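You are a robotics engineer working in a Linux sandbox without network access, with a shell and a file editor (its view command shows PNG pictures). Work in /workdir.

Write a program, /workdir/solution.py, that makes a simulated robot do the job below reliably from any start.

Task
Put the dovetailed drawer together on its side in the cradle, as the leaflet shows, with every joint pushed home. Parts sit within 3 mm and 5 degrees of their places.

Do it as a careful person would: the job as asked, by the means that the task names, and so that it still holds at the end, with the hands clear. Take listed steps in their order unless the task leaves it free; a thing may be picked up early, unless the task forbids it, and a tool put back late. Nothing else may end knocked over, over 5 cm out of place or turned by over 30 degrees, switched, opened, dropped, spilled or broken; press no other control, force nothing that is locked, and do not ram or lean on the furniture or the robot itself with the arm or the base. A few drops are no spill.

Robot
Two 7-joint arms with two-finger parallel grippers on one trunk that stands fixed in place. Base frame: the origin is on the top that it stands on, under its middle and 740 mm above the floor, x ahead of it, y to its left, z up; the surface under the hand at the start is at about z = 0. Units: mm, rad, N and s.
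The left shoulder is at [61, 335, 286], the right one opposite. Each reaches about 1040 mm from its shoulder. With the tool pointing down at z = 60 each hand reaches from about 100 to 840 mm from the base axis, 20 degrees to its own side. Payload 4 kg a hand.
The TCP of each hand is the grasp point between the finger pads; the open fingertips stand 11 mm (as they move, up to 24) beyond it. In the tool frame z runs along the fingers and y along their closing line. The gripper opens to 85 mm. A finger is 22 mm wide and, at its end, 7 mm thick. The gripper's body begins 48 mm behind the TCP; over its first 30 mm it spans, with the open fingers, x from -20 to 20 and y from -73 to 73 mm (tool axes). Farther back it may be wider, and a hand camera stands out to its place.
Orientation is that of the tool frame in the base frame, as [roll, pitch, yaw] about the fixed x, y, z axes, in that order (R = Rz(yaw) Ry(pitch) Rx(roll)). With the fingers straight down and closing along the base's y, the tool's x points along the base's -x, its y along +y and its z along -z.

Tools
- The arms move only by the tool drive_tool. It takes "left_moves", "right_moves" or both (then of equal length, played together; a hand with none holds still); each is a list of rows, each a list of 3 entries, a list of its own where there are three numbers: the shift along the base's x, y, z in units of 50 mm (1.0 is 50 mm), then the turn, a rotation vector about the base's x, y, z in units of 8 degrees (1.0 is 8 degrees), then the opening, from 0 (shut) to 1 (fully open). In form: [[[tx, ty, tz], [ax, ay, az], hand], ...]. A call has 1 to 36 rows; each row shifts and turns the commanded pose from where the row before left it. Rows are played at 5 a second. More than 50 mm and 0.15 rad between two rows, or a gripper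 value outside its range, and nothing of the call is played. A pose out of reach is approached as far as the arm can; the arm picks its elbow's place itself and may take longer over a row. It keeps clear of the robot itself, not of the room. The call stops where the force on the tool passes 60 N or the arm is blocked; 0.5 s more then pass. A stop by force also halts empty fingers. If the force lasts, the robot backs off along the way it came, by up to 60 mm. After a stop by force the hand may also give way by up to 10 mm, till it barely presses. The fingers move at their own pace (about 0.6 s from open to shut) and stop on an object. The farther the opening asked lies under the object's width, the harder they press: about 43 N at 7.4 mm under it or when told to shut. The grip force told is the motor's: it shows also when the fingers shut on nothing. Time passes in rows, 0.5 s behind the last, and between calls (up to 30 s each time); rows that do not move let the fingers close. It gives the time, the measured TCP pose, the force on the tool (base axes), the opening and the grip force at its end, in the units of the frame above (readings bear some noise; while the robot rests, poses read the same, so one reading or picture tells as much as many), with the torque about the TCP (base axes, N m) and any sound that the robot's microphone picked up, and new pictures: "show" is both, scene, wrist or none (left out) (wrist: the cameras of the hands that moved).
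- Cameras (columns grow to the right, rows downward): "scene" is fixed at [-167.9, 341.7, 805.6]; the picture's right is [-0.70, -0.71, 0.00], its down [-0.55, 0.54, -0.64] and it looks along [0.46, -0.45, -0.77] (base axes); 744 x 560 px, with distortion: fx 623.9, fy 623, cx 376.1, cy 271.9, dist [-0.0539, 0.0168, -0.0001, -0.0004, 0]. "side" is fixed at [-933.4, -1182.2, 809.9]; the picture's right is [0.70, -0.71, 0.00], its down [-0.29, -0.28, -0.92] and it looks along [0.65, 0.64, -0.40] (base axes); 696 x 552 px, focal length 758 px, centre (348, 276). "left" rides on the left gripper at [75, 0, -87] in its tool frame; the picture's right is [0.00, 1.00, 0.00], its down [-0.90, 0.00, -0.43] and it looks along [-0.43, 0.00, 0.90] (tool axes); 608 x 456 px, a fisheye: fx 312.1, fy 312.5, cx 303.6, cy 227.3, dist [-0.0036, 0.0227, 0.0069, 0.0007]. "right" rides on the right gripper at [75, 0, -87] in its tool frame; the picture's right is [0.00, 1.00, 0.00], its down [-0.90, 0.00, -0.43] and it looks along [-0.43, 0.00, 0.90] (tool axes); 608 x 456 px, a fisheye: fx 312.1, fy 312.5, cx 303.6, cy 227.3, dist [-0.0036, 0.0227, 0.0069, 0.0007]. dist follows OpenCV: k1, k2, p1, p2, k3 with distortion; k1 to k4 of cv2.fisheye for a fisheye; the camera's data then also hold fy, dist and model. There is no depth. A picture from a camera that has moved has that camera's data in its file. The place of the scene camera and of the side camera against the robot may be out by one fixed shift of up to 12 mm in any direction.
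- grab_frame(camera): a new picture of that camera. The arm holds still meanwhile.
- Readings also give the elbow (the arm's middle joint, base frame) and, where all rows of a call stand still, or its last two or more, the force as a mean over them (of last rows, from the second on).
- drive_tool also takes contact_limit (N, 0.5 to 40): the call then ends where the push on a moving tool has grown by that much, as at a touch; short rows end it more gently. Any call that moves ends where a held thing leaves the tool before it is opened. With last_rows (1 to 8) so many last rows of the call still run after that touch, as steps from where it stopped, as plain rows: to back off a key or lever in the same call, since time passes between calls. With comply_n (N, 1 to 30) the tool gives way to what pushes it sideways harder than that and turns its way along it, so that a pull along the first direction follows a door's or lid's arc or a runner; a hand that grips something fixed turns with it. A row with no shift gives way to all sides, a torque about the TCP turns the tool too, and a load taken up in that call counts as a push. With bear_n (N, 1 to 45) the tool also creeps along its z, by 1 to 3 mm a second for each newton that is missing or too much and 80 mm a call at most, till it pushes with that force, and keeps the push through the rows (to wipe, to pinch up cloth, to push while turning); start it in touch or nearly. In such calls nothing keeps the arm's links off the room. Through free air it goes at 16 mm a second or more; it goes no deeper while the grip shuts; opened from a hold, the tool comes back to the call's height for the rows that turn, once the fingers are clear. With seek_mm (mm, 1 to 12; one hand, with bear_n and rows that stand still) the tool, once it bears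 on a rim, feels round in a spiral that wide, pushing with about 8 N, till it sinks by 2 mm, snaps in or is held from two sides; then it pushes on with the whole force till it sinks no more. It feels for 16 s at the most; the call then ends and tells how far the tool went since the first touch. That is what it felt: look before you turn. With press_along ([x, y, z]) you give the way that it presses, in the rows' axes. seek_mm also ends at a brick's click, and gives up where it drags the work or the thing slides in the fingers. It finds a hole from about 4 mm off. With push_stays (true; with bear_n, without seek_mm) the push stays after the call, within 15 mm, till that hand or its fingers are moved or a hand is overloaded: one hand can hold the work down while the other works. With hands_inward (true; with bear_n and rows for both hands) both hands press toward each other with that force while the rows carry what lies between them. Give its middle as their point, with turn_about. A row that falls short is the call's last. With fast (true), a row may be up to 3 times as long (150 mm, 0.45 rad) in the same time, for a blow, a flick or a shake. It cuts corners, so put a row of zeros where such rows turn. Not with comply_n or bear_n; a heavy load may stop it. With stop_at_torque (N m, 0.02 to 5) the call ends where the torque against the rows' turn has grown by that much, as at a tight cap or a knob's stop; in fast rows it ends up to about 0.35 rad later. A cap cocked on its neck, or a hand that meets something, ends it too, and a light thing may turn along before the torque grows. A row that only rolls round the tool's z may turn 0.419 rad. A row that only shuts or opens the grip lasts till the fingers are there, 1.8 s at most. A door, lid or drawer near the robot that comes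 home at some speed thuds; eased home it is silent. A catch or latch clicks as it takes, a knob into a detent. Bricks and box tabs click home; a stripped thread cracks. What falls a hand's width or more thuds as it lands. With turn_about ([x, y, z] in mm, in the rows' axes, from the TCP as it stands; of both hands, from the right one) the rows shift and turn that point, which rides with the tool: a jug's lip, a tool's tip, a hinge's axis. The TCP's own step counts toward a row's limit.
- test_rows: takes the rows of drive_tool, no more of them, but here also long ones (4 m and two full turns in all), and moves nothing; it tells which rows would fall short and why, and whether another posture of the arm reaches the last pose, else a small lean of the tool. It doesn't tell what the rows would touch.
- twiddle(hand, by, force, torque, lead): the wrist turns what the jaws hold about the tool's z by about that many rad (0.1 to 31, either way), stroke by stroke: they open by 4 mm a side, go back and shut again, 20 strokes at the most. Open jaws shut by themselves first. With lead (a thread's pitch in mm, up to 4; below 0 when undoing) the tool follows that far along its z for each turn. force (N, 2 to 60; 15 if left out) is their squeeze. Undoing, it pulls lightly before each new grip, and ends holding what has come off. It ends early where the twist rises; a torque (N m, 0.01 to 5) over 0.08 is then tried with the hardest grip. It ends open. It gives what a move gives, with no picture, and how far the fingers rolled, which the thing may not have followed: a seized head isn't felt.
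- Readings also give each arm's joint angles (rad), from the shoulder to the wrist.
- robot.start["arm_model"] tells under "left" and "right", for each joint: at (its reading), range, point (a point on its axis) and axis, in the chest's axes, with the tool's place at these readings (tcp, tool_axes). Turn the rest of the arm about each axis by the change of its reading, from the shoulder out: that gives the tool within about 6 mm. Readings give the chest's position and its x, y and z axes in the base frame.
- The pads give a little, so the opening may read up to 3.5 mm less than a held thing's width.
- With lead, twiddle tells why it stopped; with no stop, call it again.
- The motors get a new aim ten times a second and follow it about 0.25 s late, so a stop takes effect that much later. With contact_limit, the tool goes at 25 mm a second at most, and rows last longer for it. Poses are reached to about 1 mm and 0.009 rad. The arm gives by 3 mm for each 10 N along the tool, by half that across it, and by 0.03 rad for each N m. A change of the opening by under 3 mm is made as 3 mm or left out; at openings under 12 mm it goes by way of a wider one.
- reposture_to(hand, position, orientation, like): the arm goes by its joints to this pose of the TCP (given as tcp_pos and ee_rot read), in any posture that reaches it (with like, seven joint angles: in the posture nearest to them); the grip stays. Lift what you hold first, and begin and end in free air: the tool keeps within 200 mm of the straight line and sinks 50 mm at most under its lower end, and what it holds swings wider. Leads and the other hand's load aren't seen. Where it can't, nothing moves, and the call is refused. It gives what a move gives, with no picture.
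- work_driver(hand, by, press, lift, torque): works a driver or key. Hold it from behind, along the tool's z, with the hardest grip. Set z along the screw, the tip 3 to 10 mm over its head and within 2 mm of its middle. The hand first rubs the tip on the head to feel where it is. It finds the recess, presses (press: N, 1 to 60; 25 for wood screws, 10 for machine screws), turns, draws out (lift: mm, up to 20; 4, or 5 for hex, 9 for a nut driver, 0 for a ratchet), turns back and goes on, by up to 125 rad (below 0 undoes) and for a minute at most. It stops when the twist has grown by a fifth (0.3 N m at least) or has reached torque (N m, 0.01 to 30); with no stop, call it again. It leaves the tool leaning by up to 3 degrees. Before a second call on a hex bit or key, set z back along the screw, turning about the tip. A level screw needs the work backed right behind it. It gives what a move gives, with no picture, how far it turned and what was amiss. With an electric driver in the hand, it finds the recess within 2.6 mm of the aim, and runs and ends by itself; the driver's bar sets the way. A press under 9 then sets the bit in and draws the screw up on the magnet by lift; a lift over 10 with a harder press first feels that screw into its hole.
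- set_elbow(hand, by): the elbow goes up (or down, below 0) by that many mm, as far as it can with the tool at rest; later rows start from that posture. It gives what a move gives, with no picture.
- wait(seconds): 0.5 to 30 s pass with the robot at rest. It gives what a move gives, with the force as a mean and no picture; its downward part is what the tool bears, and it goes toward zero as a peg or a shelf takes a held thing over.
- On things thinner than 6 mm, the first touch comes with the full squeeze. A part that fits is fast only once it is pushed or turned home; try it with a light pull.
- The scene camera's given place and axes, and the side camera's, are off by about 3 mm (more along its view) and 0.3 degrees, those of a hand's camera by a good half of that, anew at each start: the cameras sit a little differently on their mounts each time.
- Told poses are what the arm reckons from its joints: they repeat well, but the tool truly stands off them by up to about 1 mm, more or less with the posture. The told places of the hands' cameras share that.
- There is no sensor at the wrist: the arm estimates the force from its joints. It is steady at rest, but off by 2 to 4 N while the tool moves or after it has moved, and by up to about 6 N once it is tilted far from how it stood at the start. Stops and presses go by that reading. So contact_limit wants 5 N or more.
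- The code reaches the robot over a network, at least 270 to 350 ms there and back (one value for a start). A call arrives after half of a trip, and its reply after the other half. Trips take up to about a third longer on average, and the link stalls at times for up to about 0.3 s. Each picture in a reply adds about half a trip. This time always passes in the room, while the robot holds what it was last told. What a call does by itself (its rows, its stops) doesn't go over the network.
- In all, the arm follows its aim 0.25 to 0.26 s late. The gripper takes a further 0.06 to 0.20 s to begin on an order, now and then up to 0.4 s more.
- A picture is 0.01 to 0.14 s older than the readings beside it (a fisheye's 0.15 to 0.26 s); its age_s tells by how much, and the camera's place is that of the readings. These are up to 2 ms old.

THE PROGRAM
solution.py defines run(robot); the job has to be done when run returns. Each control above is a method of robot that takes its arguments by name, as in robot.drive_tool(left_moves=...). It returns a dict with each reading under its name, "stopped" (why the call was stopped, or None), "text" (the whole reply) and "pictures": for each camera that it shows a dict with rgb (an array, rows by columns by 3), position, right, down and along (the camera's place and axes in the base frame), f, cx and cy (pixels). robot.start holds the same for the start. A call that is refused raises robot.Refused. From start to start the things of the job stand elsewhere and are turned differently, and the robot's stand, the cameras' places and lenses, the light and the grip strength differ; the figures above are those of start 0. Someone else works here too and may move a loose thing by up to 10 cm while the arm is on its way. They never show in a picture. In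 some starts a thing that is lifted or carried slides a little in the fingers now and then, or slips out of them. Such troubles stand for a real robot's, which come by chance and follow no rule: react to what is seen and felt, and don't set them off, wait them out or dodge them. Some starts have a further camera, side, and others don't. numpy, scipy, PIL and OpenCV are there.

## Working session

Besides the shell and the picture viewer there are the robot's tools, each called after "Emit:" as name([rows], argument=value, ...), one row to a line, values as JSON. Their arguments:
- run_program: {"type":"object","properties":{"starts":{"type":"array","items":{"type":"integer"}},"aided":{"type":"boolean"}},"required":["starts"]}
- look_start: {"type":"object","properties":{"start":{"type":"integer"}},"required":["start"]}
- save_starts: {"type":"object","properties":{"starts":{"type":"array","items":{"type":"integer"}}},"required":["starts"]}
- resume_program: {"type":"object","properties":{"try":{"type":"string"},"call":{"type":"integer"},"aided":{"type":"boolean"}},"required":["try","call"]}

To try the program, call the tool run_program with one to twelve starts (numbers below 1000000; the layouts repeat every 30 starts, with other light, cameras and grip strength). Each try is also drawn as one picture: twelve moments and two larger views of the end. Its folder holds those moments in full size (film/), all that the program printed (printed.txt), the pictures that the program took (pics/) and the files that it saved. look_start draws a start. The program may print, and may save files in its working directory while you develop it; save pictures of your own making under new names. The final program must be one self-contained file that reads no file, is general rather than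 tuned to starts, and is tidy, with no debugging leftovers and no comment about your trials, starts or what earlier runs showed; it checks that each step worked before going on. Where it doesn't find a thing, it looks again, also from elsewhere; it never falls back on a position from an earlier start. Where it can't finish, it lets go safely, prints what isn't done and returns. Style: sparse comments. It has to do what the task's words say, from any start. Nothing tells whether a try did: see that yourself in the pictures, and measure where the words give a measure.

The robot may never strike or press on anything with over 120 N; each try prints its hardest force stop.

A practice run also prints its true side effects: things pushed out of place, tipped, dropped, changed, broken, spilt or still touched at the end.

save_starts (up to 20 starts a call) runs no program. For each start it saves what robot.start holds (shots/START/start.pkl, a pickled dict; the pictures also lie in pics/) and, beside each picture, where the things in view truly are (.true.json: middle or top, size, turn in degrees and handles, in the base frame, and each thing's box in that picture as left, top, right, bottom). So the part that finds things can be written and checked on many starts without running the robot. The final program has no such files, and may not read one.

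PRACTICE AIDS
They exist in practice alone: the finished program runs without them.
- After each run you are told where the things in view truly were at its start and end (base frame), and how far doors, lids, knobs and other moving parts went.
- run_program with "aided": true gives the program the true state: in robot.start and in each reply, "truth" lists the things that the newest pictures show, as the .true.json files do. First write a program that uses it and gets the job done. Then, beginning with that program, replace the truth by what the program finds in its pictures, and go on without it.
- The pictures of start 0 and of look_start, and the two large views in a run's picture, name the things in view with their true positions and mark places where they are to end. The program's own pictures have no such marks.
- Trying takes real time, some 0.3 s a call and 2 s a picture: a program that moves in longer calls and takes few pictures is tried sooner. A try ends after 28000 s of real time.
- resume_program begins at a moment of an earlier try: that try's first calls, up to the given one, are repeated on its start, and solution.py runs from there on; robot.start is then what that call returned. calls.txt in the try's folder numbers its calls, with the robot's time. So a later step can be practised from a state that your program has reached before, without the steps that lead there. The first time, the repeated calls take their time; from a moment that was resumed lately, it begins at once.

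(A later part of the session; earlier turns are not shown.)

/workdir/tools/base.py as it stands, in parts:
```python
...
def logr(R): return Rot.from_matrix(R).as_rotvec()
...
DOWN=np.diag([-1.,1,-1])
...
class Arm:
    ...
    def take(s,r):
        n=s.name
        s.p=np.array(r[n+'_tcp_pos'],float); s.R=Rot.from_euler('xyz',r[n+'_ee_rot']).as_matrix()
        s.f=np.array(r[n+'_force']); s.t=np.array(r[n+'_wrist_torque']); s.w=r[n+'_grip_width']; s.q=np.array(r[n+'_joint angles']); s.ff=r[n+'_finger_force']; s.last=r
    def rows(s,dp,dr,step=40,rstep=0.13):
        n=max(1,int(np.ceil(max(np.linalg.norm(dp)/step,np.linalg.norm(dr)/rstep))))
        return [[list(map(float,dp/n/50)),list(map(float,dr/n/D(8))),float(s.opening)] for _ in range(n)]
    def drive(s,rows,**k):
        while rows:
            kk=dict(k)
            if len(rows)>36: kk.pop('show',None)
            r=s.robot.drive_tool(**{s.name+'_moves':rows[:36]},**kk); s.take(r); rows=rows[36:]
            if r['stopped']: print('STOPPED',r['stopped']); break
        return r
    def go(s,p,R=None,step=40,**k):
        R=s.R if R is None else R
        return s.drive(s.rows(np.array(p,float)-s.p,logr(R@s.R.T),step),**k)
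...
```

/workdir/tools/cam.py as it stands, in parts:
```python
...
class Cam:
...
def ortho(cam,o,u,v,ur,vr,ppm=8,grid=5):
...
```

View /workdir/tmp/a.png

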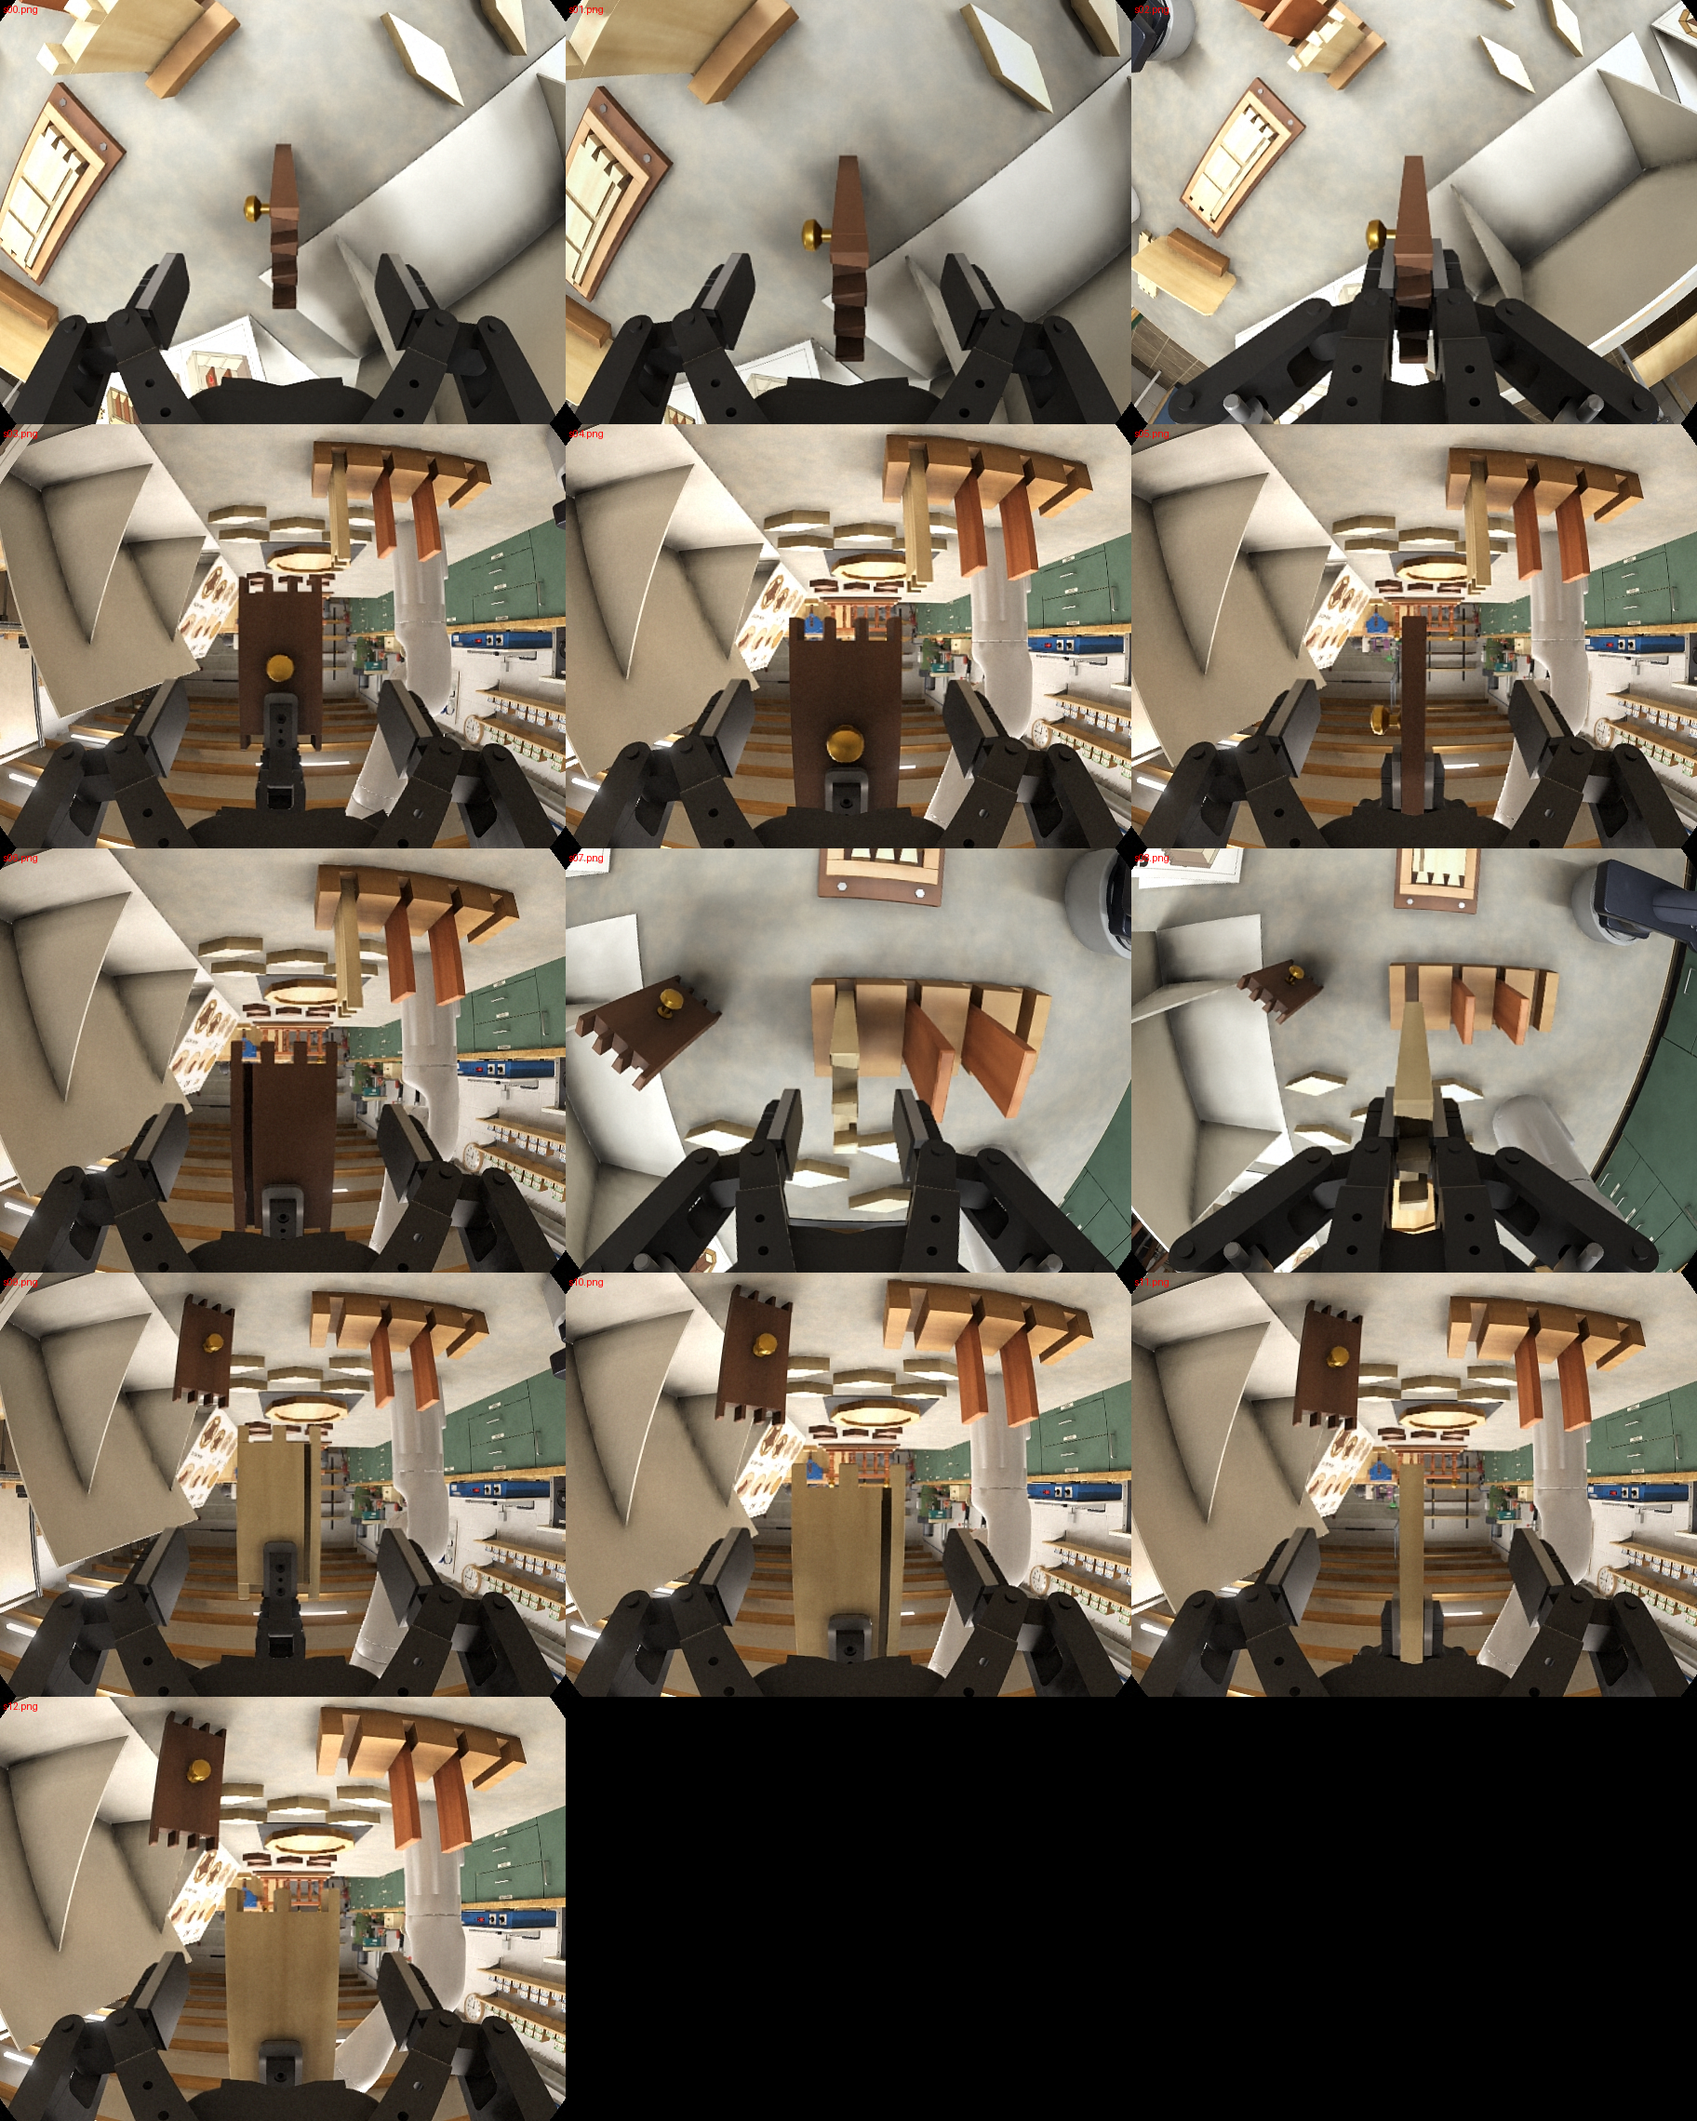

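```bash
cd /workdir; python3 -c "
import sys; sys.path.insert(0,'tools')
from cam import *; import pickle
from PIL import Image
S=pickle.load(open('runs/004_start0/shots.pkl','rb'))
C=[Cam(s[4]) for s in S]
for c in C: c.rgb=(255*(c.rgb/255.)**0.6).astype(np.uint8)
k=dict(ppm=9)
a=ortho(C[4],[300,54,158],[1,0,0],[0,0,-1],(-35,35),(-28,8),**k)
b=ortho(C[6],[300,54,158],[1,0,0],[0,0,-1],(-35,35),(-28,8),**k)
c=ortho(C[5],[300,32,158],[1,0,0],[0,0,-1],(-35,35),(-28,8),**k)
d=ortho(C[10],[300,54,158],[1,0,0],[0,0,-1],(-35,35),(-28,8),**k)
e=ortho(C[12],[300,54,158],[1,0,0],[0,0,-1],(-35,35),(-28,8),**k)
f=ortho(C[11],[300,32,158],[1,0,0],[0,0,-1],(-35,35),(-28,8),**k)
D=np.radians
n=np.array([np.cos(D(49)),np.sin(D(49)),0]); cc=np.array([370,121,119])+9.5*n; t=np.array([-n[1],n[0],0])
g=ortho(C[1],cc,t,n,(-35,35),(-18,18),**k)
S3=pickle.load(open('runs/003_start0/shots.pkl','rb')); C3=[Cam(s[4]) for s in S3]
for c_ in C3: c_.rgb=(255*(c_.rgb/255.)**0.6).astype(np.uint8)
h=ortho(C3[12],cc,t,n,(-35,35),(-18,18),**k)
n=np.array([np.cos(D(3)),np.sin(D(3)),0]); t=np.array([-n[1],n[0],0])
i=ortho(C3[14],[241,146,127],t,n,(-35,35),(-18,18),**k)
j=ortho(C[7],[241,146,127],t,n,(-35,35),(-18,18),**k)
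l=ortho(C3[16],[191,143,112],t,n,(-35,35),(-18,18),**k)
m=ortho(C[5],[300,60,158+59.5],[1,0,0],[0,0,-1],(-35,35),(-18,18),**k)
Image.fromarray(np.vstack([np.hstack([a,b,c]),np.hstack([d,e,f]),np.hstack([g,h,m]),np.hstack([i,j,l])])).save('tmp/a.png')
"
```

```text
(no output)
```

View /workdir/tmp/a.png

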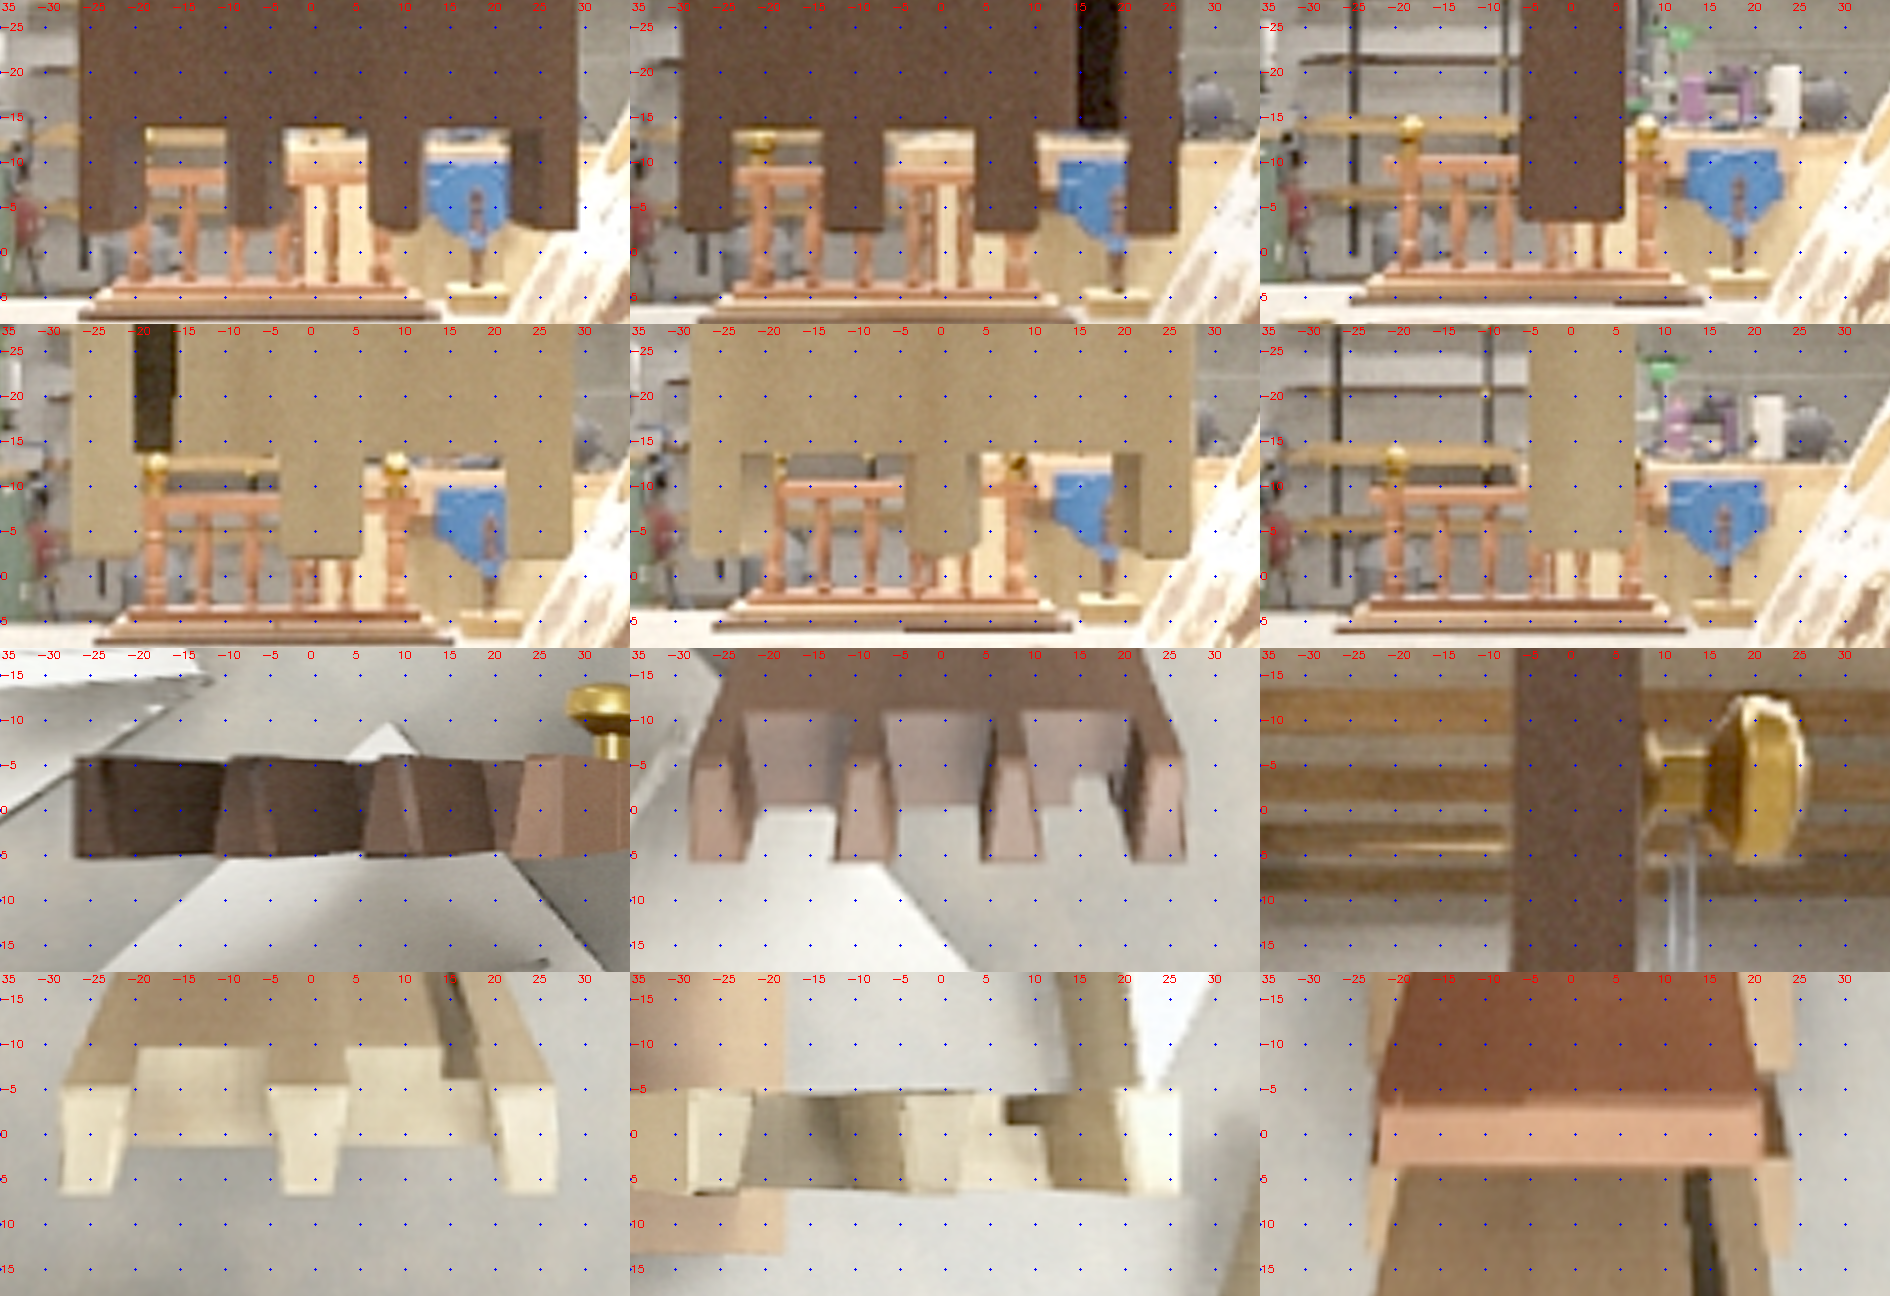

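```bash
cd /workdir; cat > tools/e1.py <<'E'
def run(robot):
    np.set_printoptions(precision=2,suppress=True,linewidth=200)
    L=Arm(robot,'left',robot.start); R=Arm(robot,'right',robot.start)
    P=np.array([300,60,200.]); Rg=DOWN
    L.go(P,Rg)
    def rep(tag): print(tag,L.p-P,1000*logr(L.R@Rg.T),L.f,L.t,' '.join('%.3f'%x for x in L.q),L.last['time_s'])
    rep('go')
    for i in range(2):
        L.take(robot.wait(seconds=0.5)); rep('wait')
    for i in range(3):
        L.drive(L.rows(np.zeros(3),np.zeros(3))); rep('zero')
    for i in range(10):
        L.drive(L.rows(np.array([0.2,0,0]),np.zeros(3))); rep('x+0.2')
    for i in range(10):
        L.drive(L.rows(np.array([-0.2,0,0]),np.zeros(3))); rep('x-0.2')
    for i in range(6):
        L.drive(L.rows(np.array([0,0,-1]),np.zeros(3))); rep('z-1')
    for i in range(4):
        L.drive(L.rows(np.array([0,0,-10]),np.zeros(3))); rep('z-10')
    for i in range(4):
        L.drive(L.rows(np.array([0,0,10]),np.zeros(3)),contact_limit=10); rep('z+10 cl')
    for i in range(6):
        L.drive(L.rows(np.zeros(3),np.array([0,0,0.002]))); rep('rz')
    for i in range(3):
        L.drive(L.rows(np.array([0,0,-10]),np.zeros(3),step=1)); rep('z-10 slow')
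E
cat tools/base.py tools/e1.py > solution.py
```

```text
(no output)
```

Emit:
run_program(starts=[0], aided=true)

```text
start 0: the program ran to its end; ended at 58 s after 49 calls; force stops 0; side effects: none; picture: runs/005_start0/film.png
truly, at the start (base frame, mm): drawer front middle [370.0, 121.0, 60.0], turned 49.0 degrees; drawer back middle [241.0, 146.0, 68.0], turned 3.0 degrees; drawer bottom middle [256.0, -271.0, 60.0], turned 20.0 degrees; divider middle [141.0, 141.0, 60.0], turned 3.0 degrees; divider middle [191.0, 143.0, 60.0], turned 3.0 degrees; upper drawer side middle [172.0, -435.0, 6.0], turned 102.0 degrees; drawer leaflet middle [533.0, -220.0, 133.0], turned -97.0 degrees; carton leaflet middle [531.0, 255.0, 133.0], turned 90.0 degrees; panel block middle [256.0, -273.0, 15.0], turned -70.0 degrees; board rest middle [270.0, -375.0, 7.0], turned -90.0 degrees; slim diamond middle [370.0, 275.0, 10.0], turned -83.0 degrees; lower drawer side middle [220.0, -80.0, 15.0], turned -90.0 degrees; slim diamond middle [370.0, 370.0, 10.0], turned -99.0 degrees; slim diamond middle [275.0, 322.0, 10.0], turned -86.0 degrees; slotted block middle [166.0, 142.0, 15.0], turned 3.0 degrees; slim diamond middle [180.0, 275.0, 10.0], turned -96.0 degrees
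truly, at the end (base frame, mm): drawer front middle [370.0, 121.0, 60.0], turned 49.0 degrees; drawer back middle [241.0, 146.0, 68.0], turned 3.0 degrees; drawer bottom middle [256.0, -271.0, 60.0], turned 20.0 degrees; divider middle [141.0, 141.0, 60.0], turned 3.0 degrees; divider middle [191.0, 143.0, 60.0], turned 3.0 degrees; upper drawer side middle [172.0, -435.0, 6.0], turned 102.0 degrees; drawer leaflet middle [533.0, -220.0, 133.0], turned -97.0 degrees; slotted block middle [166.0, 142.0, 15.0], turned 3.0 degrees; lower drawer side middle [220.0, -80.0, 15.0], turned -90.0 degrees; slim diamond middle [370.0, 275.0, 10.0], turned -83.0 degrees; slim diamond middle [180.0, 275.0, 10.0], turned -96.0 degrees; slim diamond middle [275.0, 322.0, 10.0], turned -86.0 degrees; carton leaflet middle [531.0, 255.0, 133.0], turned 90.0 degrees; panel block middle [256.0, -273.0, 15.0], turned -70.0 degrees; board rest middle [270.0, -375.0, 7.0], turned -90.0 degrees; slim diamond middle [370.0, 370.0, 10.0], turned -99.0 degrees
.02  0.   -0.13] 0.382 0.318 -0.583 1.932 0.213 0.951 2.075 32.2
z-1 [ 0.   0.  -5.1] [ 0.41 -2.    0.59] [-0.5  0.2 -1.7] [-0.02 -0.05 -0.17] 0.382 0.319 -0.583 1.934 0.215 0.948 2.073 33.2
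z-1 [ 0.2  0.1 -6.2] [ 0.41 -2.    0.59] [-0.6 -1.  -0.8] [ 0.15  0.02 -0.11] 0.384 0.321 -0.581 1.936 0.216 0.944 2.072 34.2
z-10 [  0.4  -0.1 -16.4] [0.41 0.   0.59] [0.7 0.1 0.4] [-0.08  0.08 -0.11] 0.391 0.339 -0.576 1.953 0.230 0.913 2.058 35.3
z-10 [ -0.4   0.2 -26.9] [0.41 0.   1.59] [-1.   0.8 -2.4] [-0.1  -0.01 -0.1 ] 0.400 0.356 -0.569 1.972 0.246 0.881 2.042 36.2
z-10 [  0.   -0.5 -35.7] [0.41 0.   0.59] [ 1.1 -0.6 -1.5] [ 0.12 -0.08 -0.12] 0.408 0.374 -0.562 1.984 0.262 0.853 2.028 37.3
z-10 [ -0.6   0.3 -45.9] [0.41 0.   0.59] [0.3 0.6 0.2] [-0.02  0.09 -0.16] 0.417 0.389 -0.555 2.002 0.278 0.822 2.012 38.2
z+10 cl [  0.2  -0.3 -35.5] [-1.59 -2.    1.59] [-0.2  1.1 -2.3] [-0.15 -0.06 -0.01] 0.405 0.372 -0.565 1.986 0.262 0.853 2.028 39.4
z+10 cl [  0.3  -0.5 -25.7] [-1.59 -2.    0.59] [-0.3 -0.6 -0.3] [ 0.04 -0.07 -0.25] 0.396 0.356 -0.574 1.969 0.248 0.883 2.042 40.7
z+10 cl [  0.1  -0.4 -16.1] [-1.59 -2.    0.59] [-0.5  1.4 -0.5] [-0.22  0.02 -0.1 ] 0.386 0.339 -0.583 1.953 0.234 0.915 2.054 41.9
z+10 cl [-0.2  0.2 -6.5] [-1.59 -2.    1.59] [ 2.5 -0.5 -1.1] [ 0.07  0.34 -0.1 ] 0.377 0.323 -0.590 1.937 0.220 0.944 2.066 43.2
rz [-0.2  0.1 -6.5] [ 0.41 -2.    0.59] [ 2.5 -0.5 -1. ] [ 0.05  0.35 -0.09] 0.379 0.323 -0.590 1.937 0.220 0.944 2.066 44.2
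rz [-0.2  0.1 -6.5] [ 0.41 -2.    0.59] [ 2.5 -0.4 -1.1] [ 0.07  0.33 -0.13] 0.379 0.323 -0.590 1.937 0.220 0.944 2.066 45.2
rz [-0.3  0.1 -6.5] [ 0.41 -2.    0.59] [ 2.5 -0.5 -1.1] [ 0.06  0.34 -0.13] 0.379 0.323 -0.590 1.937 0.220 0.944 2.066 46.1
rz [-0.3  0.  -6.6] [-0.58 -2.    8.59] [ 1.4 -0.5 -1.2] [ 0.03  0.23 -0.19] 0.379 0.323 -0.588 1.937 0.220 0.944 2.058 47.2
rz [-0.2  0.1 -6.5] [-0.58 -2.    8.59] [ 1.5 -0.4 -1.2] [ 0.03  0.26 -0.18] 0.379 0.323 -0.588 1.937 0.220 0.944 2.058 48.2
rz [-0.2  0.1 -6.6] [-0.58 -2.    8.59] [ 1.5 -0.4 -1.2] [ 0.04  0.25 -0.19] 0.379 0.323 -0.588 1.937 0.220 0.944 2.058 49.2
z-10 slow [ -0.1  -0.6 -15.7] [-0.59 -0.    8.59] [-0.7 -0.1 -0.5] [-0.1  -0.2   0.02] 0.387 0.339 -0.583 1.951 0.234 0.916 2.046 52.0
z-10 slow [  0.   -0.3 -26.5] [-0.58 -2.    8.59] [ 1.8  1.7 -0.7] [-0.17  0.18 -0.2 ] 0.394 0.358 -0.576 1.970 0.250 0.883 2.030 54.8
z-10 slow [  0.2   0.  -36.2] [-0.59 -0.    8.59] [0.5 1.1 0.4] [-0.18  0.11 -0.29] 0.403 0.375 -0.569 1.986 0.265 0.852 2.018 57.6
```

```bash
cd /workdir; cat runs/005_start0/printed.txt
```

```text
go [-0.6 -0.6 -0.1] [ 0.41 -2.    0.59] [0.9 0.7 1.5] [0.   0.12 0.06] 0.382 0.311 -0.585 1.925 0.209 0.963 2.077 2.1
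wait [-0.2 -0.3  0. ] [ 0.41 -2.    0.59] [1.  0.8 1.4] [-0.03  0.11  0.07] 0.380 0.311 -0.585 1.925 0.208 0.963 2.079 3.4
wait [-0.3 -0.3  0. ] [ 0.41 -2.    0.59] [0.9 0.7 1.3] [-0.02  0.13  0.06] 0.380 0.311 -0.585 1.925 0.208 0.963 2.079 4.7
zero [-0.2 -0.3  0. ] [ 0.41 -2.    0.59] [1.  0.8 1.4] [-0.01  0.13  0.07] 0.380 0.311 -0.585 1.925 0.208 0.963 2.079 5.7
zero [-0.3 -0.3  0. ] [ 0.41 -2.    0.59] [1.  0.8 1.4] [-0.01  0.13  0.07] 0.380 0.311 -0.585 1.925 0.208 0.963 2.079 6.7
zero [-0.3 -0.3  0. ] [ 0.41 -2.    0.59] [1.  0.8 1.4] [-0.03  0.13  0.07] 0.380 0.311 -0.585 1.925 0.208 0.963 2.079 7.7
x+0.2 [-0.2 -0.3  0. ] [ 0.41 -2.    0.59] [1.  0.8 1.4] [-0.01  0.12  0.07] 0.380 0.311 -0.585 1.925 0.208 0.963 2.079 8.7
x+0.2 [-0.3 -0.3  0. ] [ 0.41 -2.    0.59] [1.  0.8 1.4] [-0.02  0.11  0.06] 0.380 0.311 -0.585 1.925 0.208 0.963 2.079 9.8
x+0.2 [ 0.8 -0.3  0. ] [0.41 0.   1.59] [-0.1 -0.7  0.8] [ 0.05  0.1  -0.14] 0.379 0.312 -0.585 1.923 0.208 0.965 2.080 10.8
x+0.2 [ 0.5 -0.3  0. ] [ 0.41 -2.    0.59] [-0.3 -1.   0.1] [ 0.15  0.09 -0.14] 0.379 0.312 -0.585 1.923 0.208 0.963 2.080 11.8
x+0.2 [ 0.5 -0.3  0. ] [ 0.41 -2.    0.59] [-0.3 -1.   0.1] [ 0.11  0.1  -0.1 ] 0.379 0.312 -0.585 1.923 0.208 0.963 2.080 12.8
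x+0.2 [ 0.5 -0.4  0. ] [ 0.41 -2.    0.59] [-0.3 -1.1  0.1] [ 0.13  0.08 -0.11] 0.379 0.312 -0.585 1.923 0.208 0.963 2.080 13.9
x+0.2 [ 1.3 -0.3 -0.3] [0.41 0.   1.59] [-0.5 -0.2 -2.1] [ 0.   -0.01 -0.12] 0.379 0.314 -0.583 1.922 0.209 0.965 2.080 14.9
x+0.2 [ 1.1 -0.4 -0.1] [ 0.41 -2.    0.59] [-0.5 -0.2 -2. ] [ 0.    0.01 -0.14] 0.379 0.312 -0.585 1.922 0.209 0.965 2.080 15.9
x+0.2 [ 1.1 -0.4 -0.1] [ 0.41 -2.    0.59] [-0.5 -0.2 -2. ] [-0.03  0.01 -0.13] 0.379 0.314 -0.585 1.922 0.209 0.965 2.080 16.9
x+0.2 [2.  0.2 0. ] [ 0.41 -2.    0.59] [ 0.  -0.6 -1.3] [ 0.12  0.03 -0.15] 0.377 0.312 -0.583 1.922 0.209 0.965 2.084 17.9
x-0.2 [2.  0.2 0. ] [ 0.41 -2.    0.59] [ 0.  -0.6 -1.3] [ 0.08  0.04 -0.14] 0.377 0.312 -0.583 1.922 0.209 0.965 2.084 18.9
x-0.2 [2.  0.2 0. ] [ 0.41 -2.    0.59] [ 0.1 -0.5 -1.3] [ 0.1   0.03 -0.14] 0.377 0.312 -0.583 1.922 0.209 0.965 2.084 20.0
x-0.2 [ 1.2 -0.4  0. ] [ 0.41 -2.    0.59] [ 0.7  0.2 -1.4] [ 0.08  0.08 -0.15] 0.379 0.314 -0.585 1.922 0.209 0.965 2.080 21.1
x-0.2 [ 1.3 -0.3  0. ] [ 0.41 -2.    0.59] [ 0.7  0.1 -1.4] [ 0.11  0.08 -0.12] 0.379 0.314 -0.585 1.922 0.209 0.965 2.080 22.1
x-0.2 [ 1.3 -0.3  0. ] [ 0.41 -2.    0.59] [ 0.7  0.1 -1.5] [ 0.06  0.07 -0.14] 0.379 0.314 -0.585 1.922 0.209 0.965 2.080 23.1
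x-0.2 [ 1.3 -0.4  0. ] [ 0.41 -2.    0.59] [ 0.6  0.1 -1.4] [ 0.08  0.07 -0.13] 0.379 0.314 -0.585 1.922 0.209 0.965 2.080 24.2
x-0.2 [0.9 0.1 0. ] [-1.59 -2.    0.59] [ 0.8 -1.1 -0.3] [ 0.14  0.12 -0.2 ] 0.379 0.312 -0.585 1.923 0.209 0.963 2.080 25.2
x-0.2 [ 0.9  0.  -0.2] [ 0.41 -2.    0.59] [ 0.7 -1.  -0.5] [ 0.12  0.09 -0.21] 0.379 0.312 -0.585 1.923 0.209 0.963 2.080 26.2
x-0.2 [ 0.9  0.  -0.2] [ 0.41 -2.    0.59] [ 0.7 -1.  -0.4] [ 0.14  0.09 -0.19] 0.379 0.312 -0.585 1.923 0.209 0.963 2.080 27.2
x-0.2 [ 0.9  0.  -0.2] [ 0.41 -2.    0.59] [ 0.6 -1.  -0.4] [ 0.13  0.1  -0.21] 0.379 0.312 -0.585 1.923 0.209 0.963 2.080 28.2
z-1 [ 0.  -0.1 -1. ] [ 0.41 -2.    0.59] [ 0.5 -0.3 -1.4] [ 0.08  0.13 -0.22] 0.380 0.312 -0.585 1.927 0.209 0.962 2.079 29.2
z-1 [ 0.2  0.  -2.1] [0.41 0.   0.59] [ 0.5 -0.3 -0.8] [ 0.1   0.28 -0.19] 0.380 0.314 -0.585 1.929 0.211 0.958 2.077 30.2
z-1 [ 0.   0.  -3.2] [ 0.41 -2.    0.59] [-0.6  0.2 -0.8] [ 0.07 -0.1  -0.08] 0.380 0.316 -0.583 1.930 0.211 0.955 2.075 31.2
z-1 [ 0.2  0.  -4.2] [ 0.41 -2.    0.59] [-0.6  0.6 -0.8] [ 0.02  0.   -0.13] 0.382 0.318 -0.583 1.932 0.213 0.951 2.075 32.2
z-1 [ 0.   0.  -5.1] [ 0.41 -2.    0.59] [-0.5  0.2 -1.7] [-0.02 -0.05 -0.17] 0.382 0.319 -0.583 1.934 0.215 0.948 2.073 33.2
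z-1 [ 0.2  0.1 -6.2] [ 0.41 -2.    0.59] [-0.6 -1.  -0.8] [ 0.15  0.02 -0.11] 0.384 0.321 -0.581 1.936 0.216 0.944 2.072 34.2
z-10 [  0.4  -0.1 -16.4] [0.41 0.   0.59] [0.7 0.1 0.4] [-0.08  0.08 -0.11] 0.391 0.339 -0.576 1.953 0.230 0.913 2.058 35.3
z-10 [ -0.4   0.2 -26.9] [0.41 0.   1.59] [-1.   0.8 -2.4] [-0.1  -0.01 -0.1 ] 0.400 0.356 -0.569 1.972 0.246 0.881 2.042 36.2
z-10 [  0.   -0.5 -35.7] [0.41 0.   0.59] [ 1.1 -0.6 -1.5] [ 0.12 -0.08 -0.12] 0.408 0.374 -0.562 1.984 0.262 0.853 2.028 37.3
z-10 [ -0.6   0.3 -45.9] [0.41 0.   0.59] [0.3 0.6 0.2] [-0.02  0.09 -0.16] 0.417 0.389 -0.555 2.002 0.278 0.822 2.012 38.2
z+10 cl [  0.2  -0.3 -35.5] [-1.59 -2.    1.59] [-0.2  1.1 -2.3] [-0.15 -0.06 -0.01] 0.405 0.372 -0.565 1.986 0.262 0.853 2.028 39.4
z+10 cl [  0.3  -0.5 -25.7] [-1.59 -2.    0.59] [-0.3 -0.6 -0.3] [ 0.04 -0.07 -0.25] 0.396 0.356 -0.574 1.969 0.248 0.883 2.042 40.7
z+10 cl [  0.1  -0.4 -16.1] [-1.59 -2.    0.59] [-0.5  1.4 -0.5] [-0.22  0.02 -0.1 ] 0.386 0.339 -0.583 1.953 0.234 0.915 2.054 41.9
z+10 cl [-0.2  0.2 -6.5] [-1.59 -2.    1.59] [ 2.5 -0.5 -1.1] [ 0.07  0.34 -0.1 ] 0.377 0.323 -0.590 1.937 0.220 0.944 2.066 43.2
rz [-0.2  0.1 -6.5] [ 0.41 -2.    0.59] [ 2.5 -0.5 -1. ] [ 0.05  0.35 -0.09] 0.379 0.323 -0.590 1.937 0.220 0.944 2.066 44.2
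rz [-0.2  0.1 -6.5] [ 0.41 -2.    0.59] [ 2.5 -0.4 -1.1] [ 0.07  0.33 -0.13] 0.379 0.323 -0.590 1.937 0.220 0.944 2.066 45.2
rz [-0.3  0.1 -6.5] [ 0.41 -2.    0.59] [ 2.5 -0.5 -1.1] [ 0.06  0.34 -0.13] 0.379 0.323 -0.590 1.937 0.220 0.944 2.066 46.1
rz [-0.3  0.  -6.6] [-0.58 -2.    8.59] [ 1.4 -0.5 -1.2] [ 0.03  0.23 -0.19] 0.379 0.323 -0.588 1.937 0.220 0.944 2.058 47.2
rz [-0.2  0.1 -6.5] [-0.58 -2.    8.59] [ 1.5 -0.4 -1.2] [ 0.03  0.26 -0.18] 0.379 0.323 -0.588 1.937 0.220 0.944 2.058 48.2
rz [-0.2  0.1 -6.6] [-0.58 -2.    8.59] [ 1.5 -0.4 -1.2] [ 0.04  0.25 -0.19] 0.379 0.323 -0.588 1.937 0.220 0.944 2.058 49.2
z-10 slow [ -0.1  -0.6 -15.7] [-0.59 -0.    8.59] [-0.7 -0.1 -0.5] [-0.1  -0.2   0.02] 0.387 0.339 -0.583 1.951 0.234 0.916 2.046 52.0
z-10 slow [  0.   -0.3 -26.5] [-0.58 -2.    8.59] [ 1.8  1.7 -0.7] [-0.17  0.18 -0.2 ] 0.394 0.358 -0.576 1.970 0.250 0.883 2.030 54.8
z-10 slow [  0.2   0.  -36.2] [-0.59 -0.    8.59] [0.5 1.1 0.4] [-0.18  0.11 -0.29] 0.403 0.375 -0.569 1.986 0.265 0.852 2.018 57.6
```

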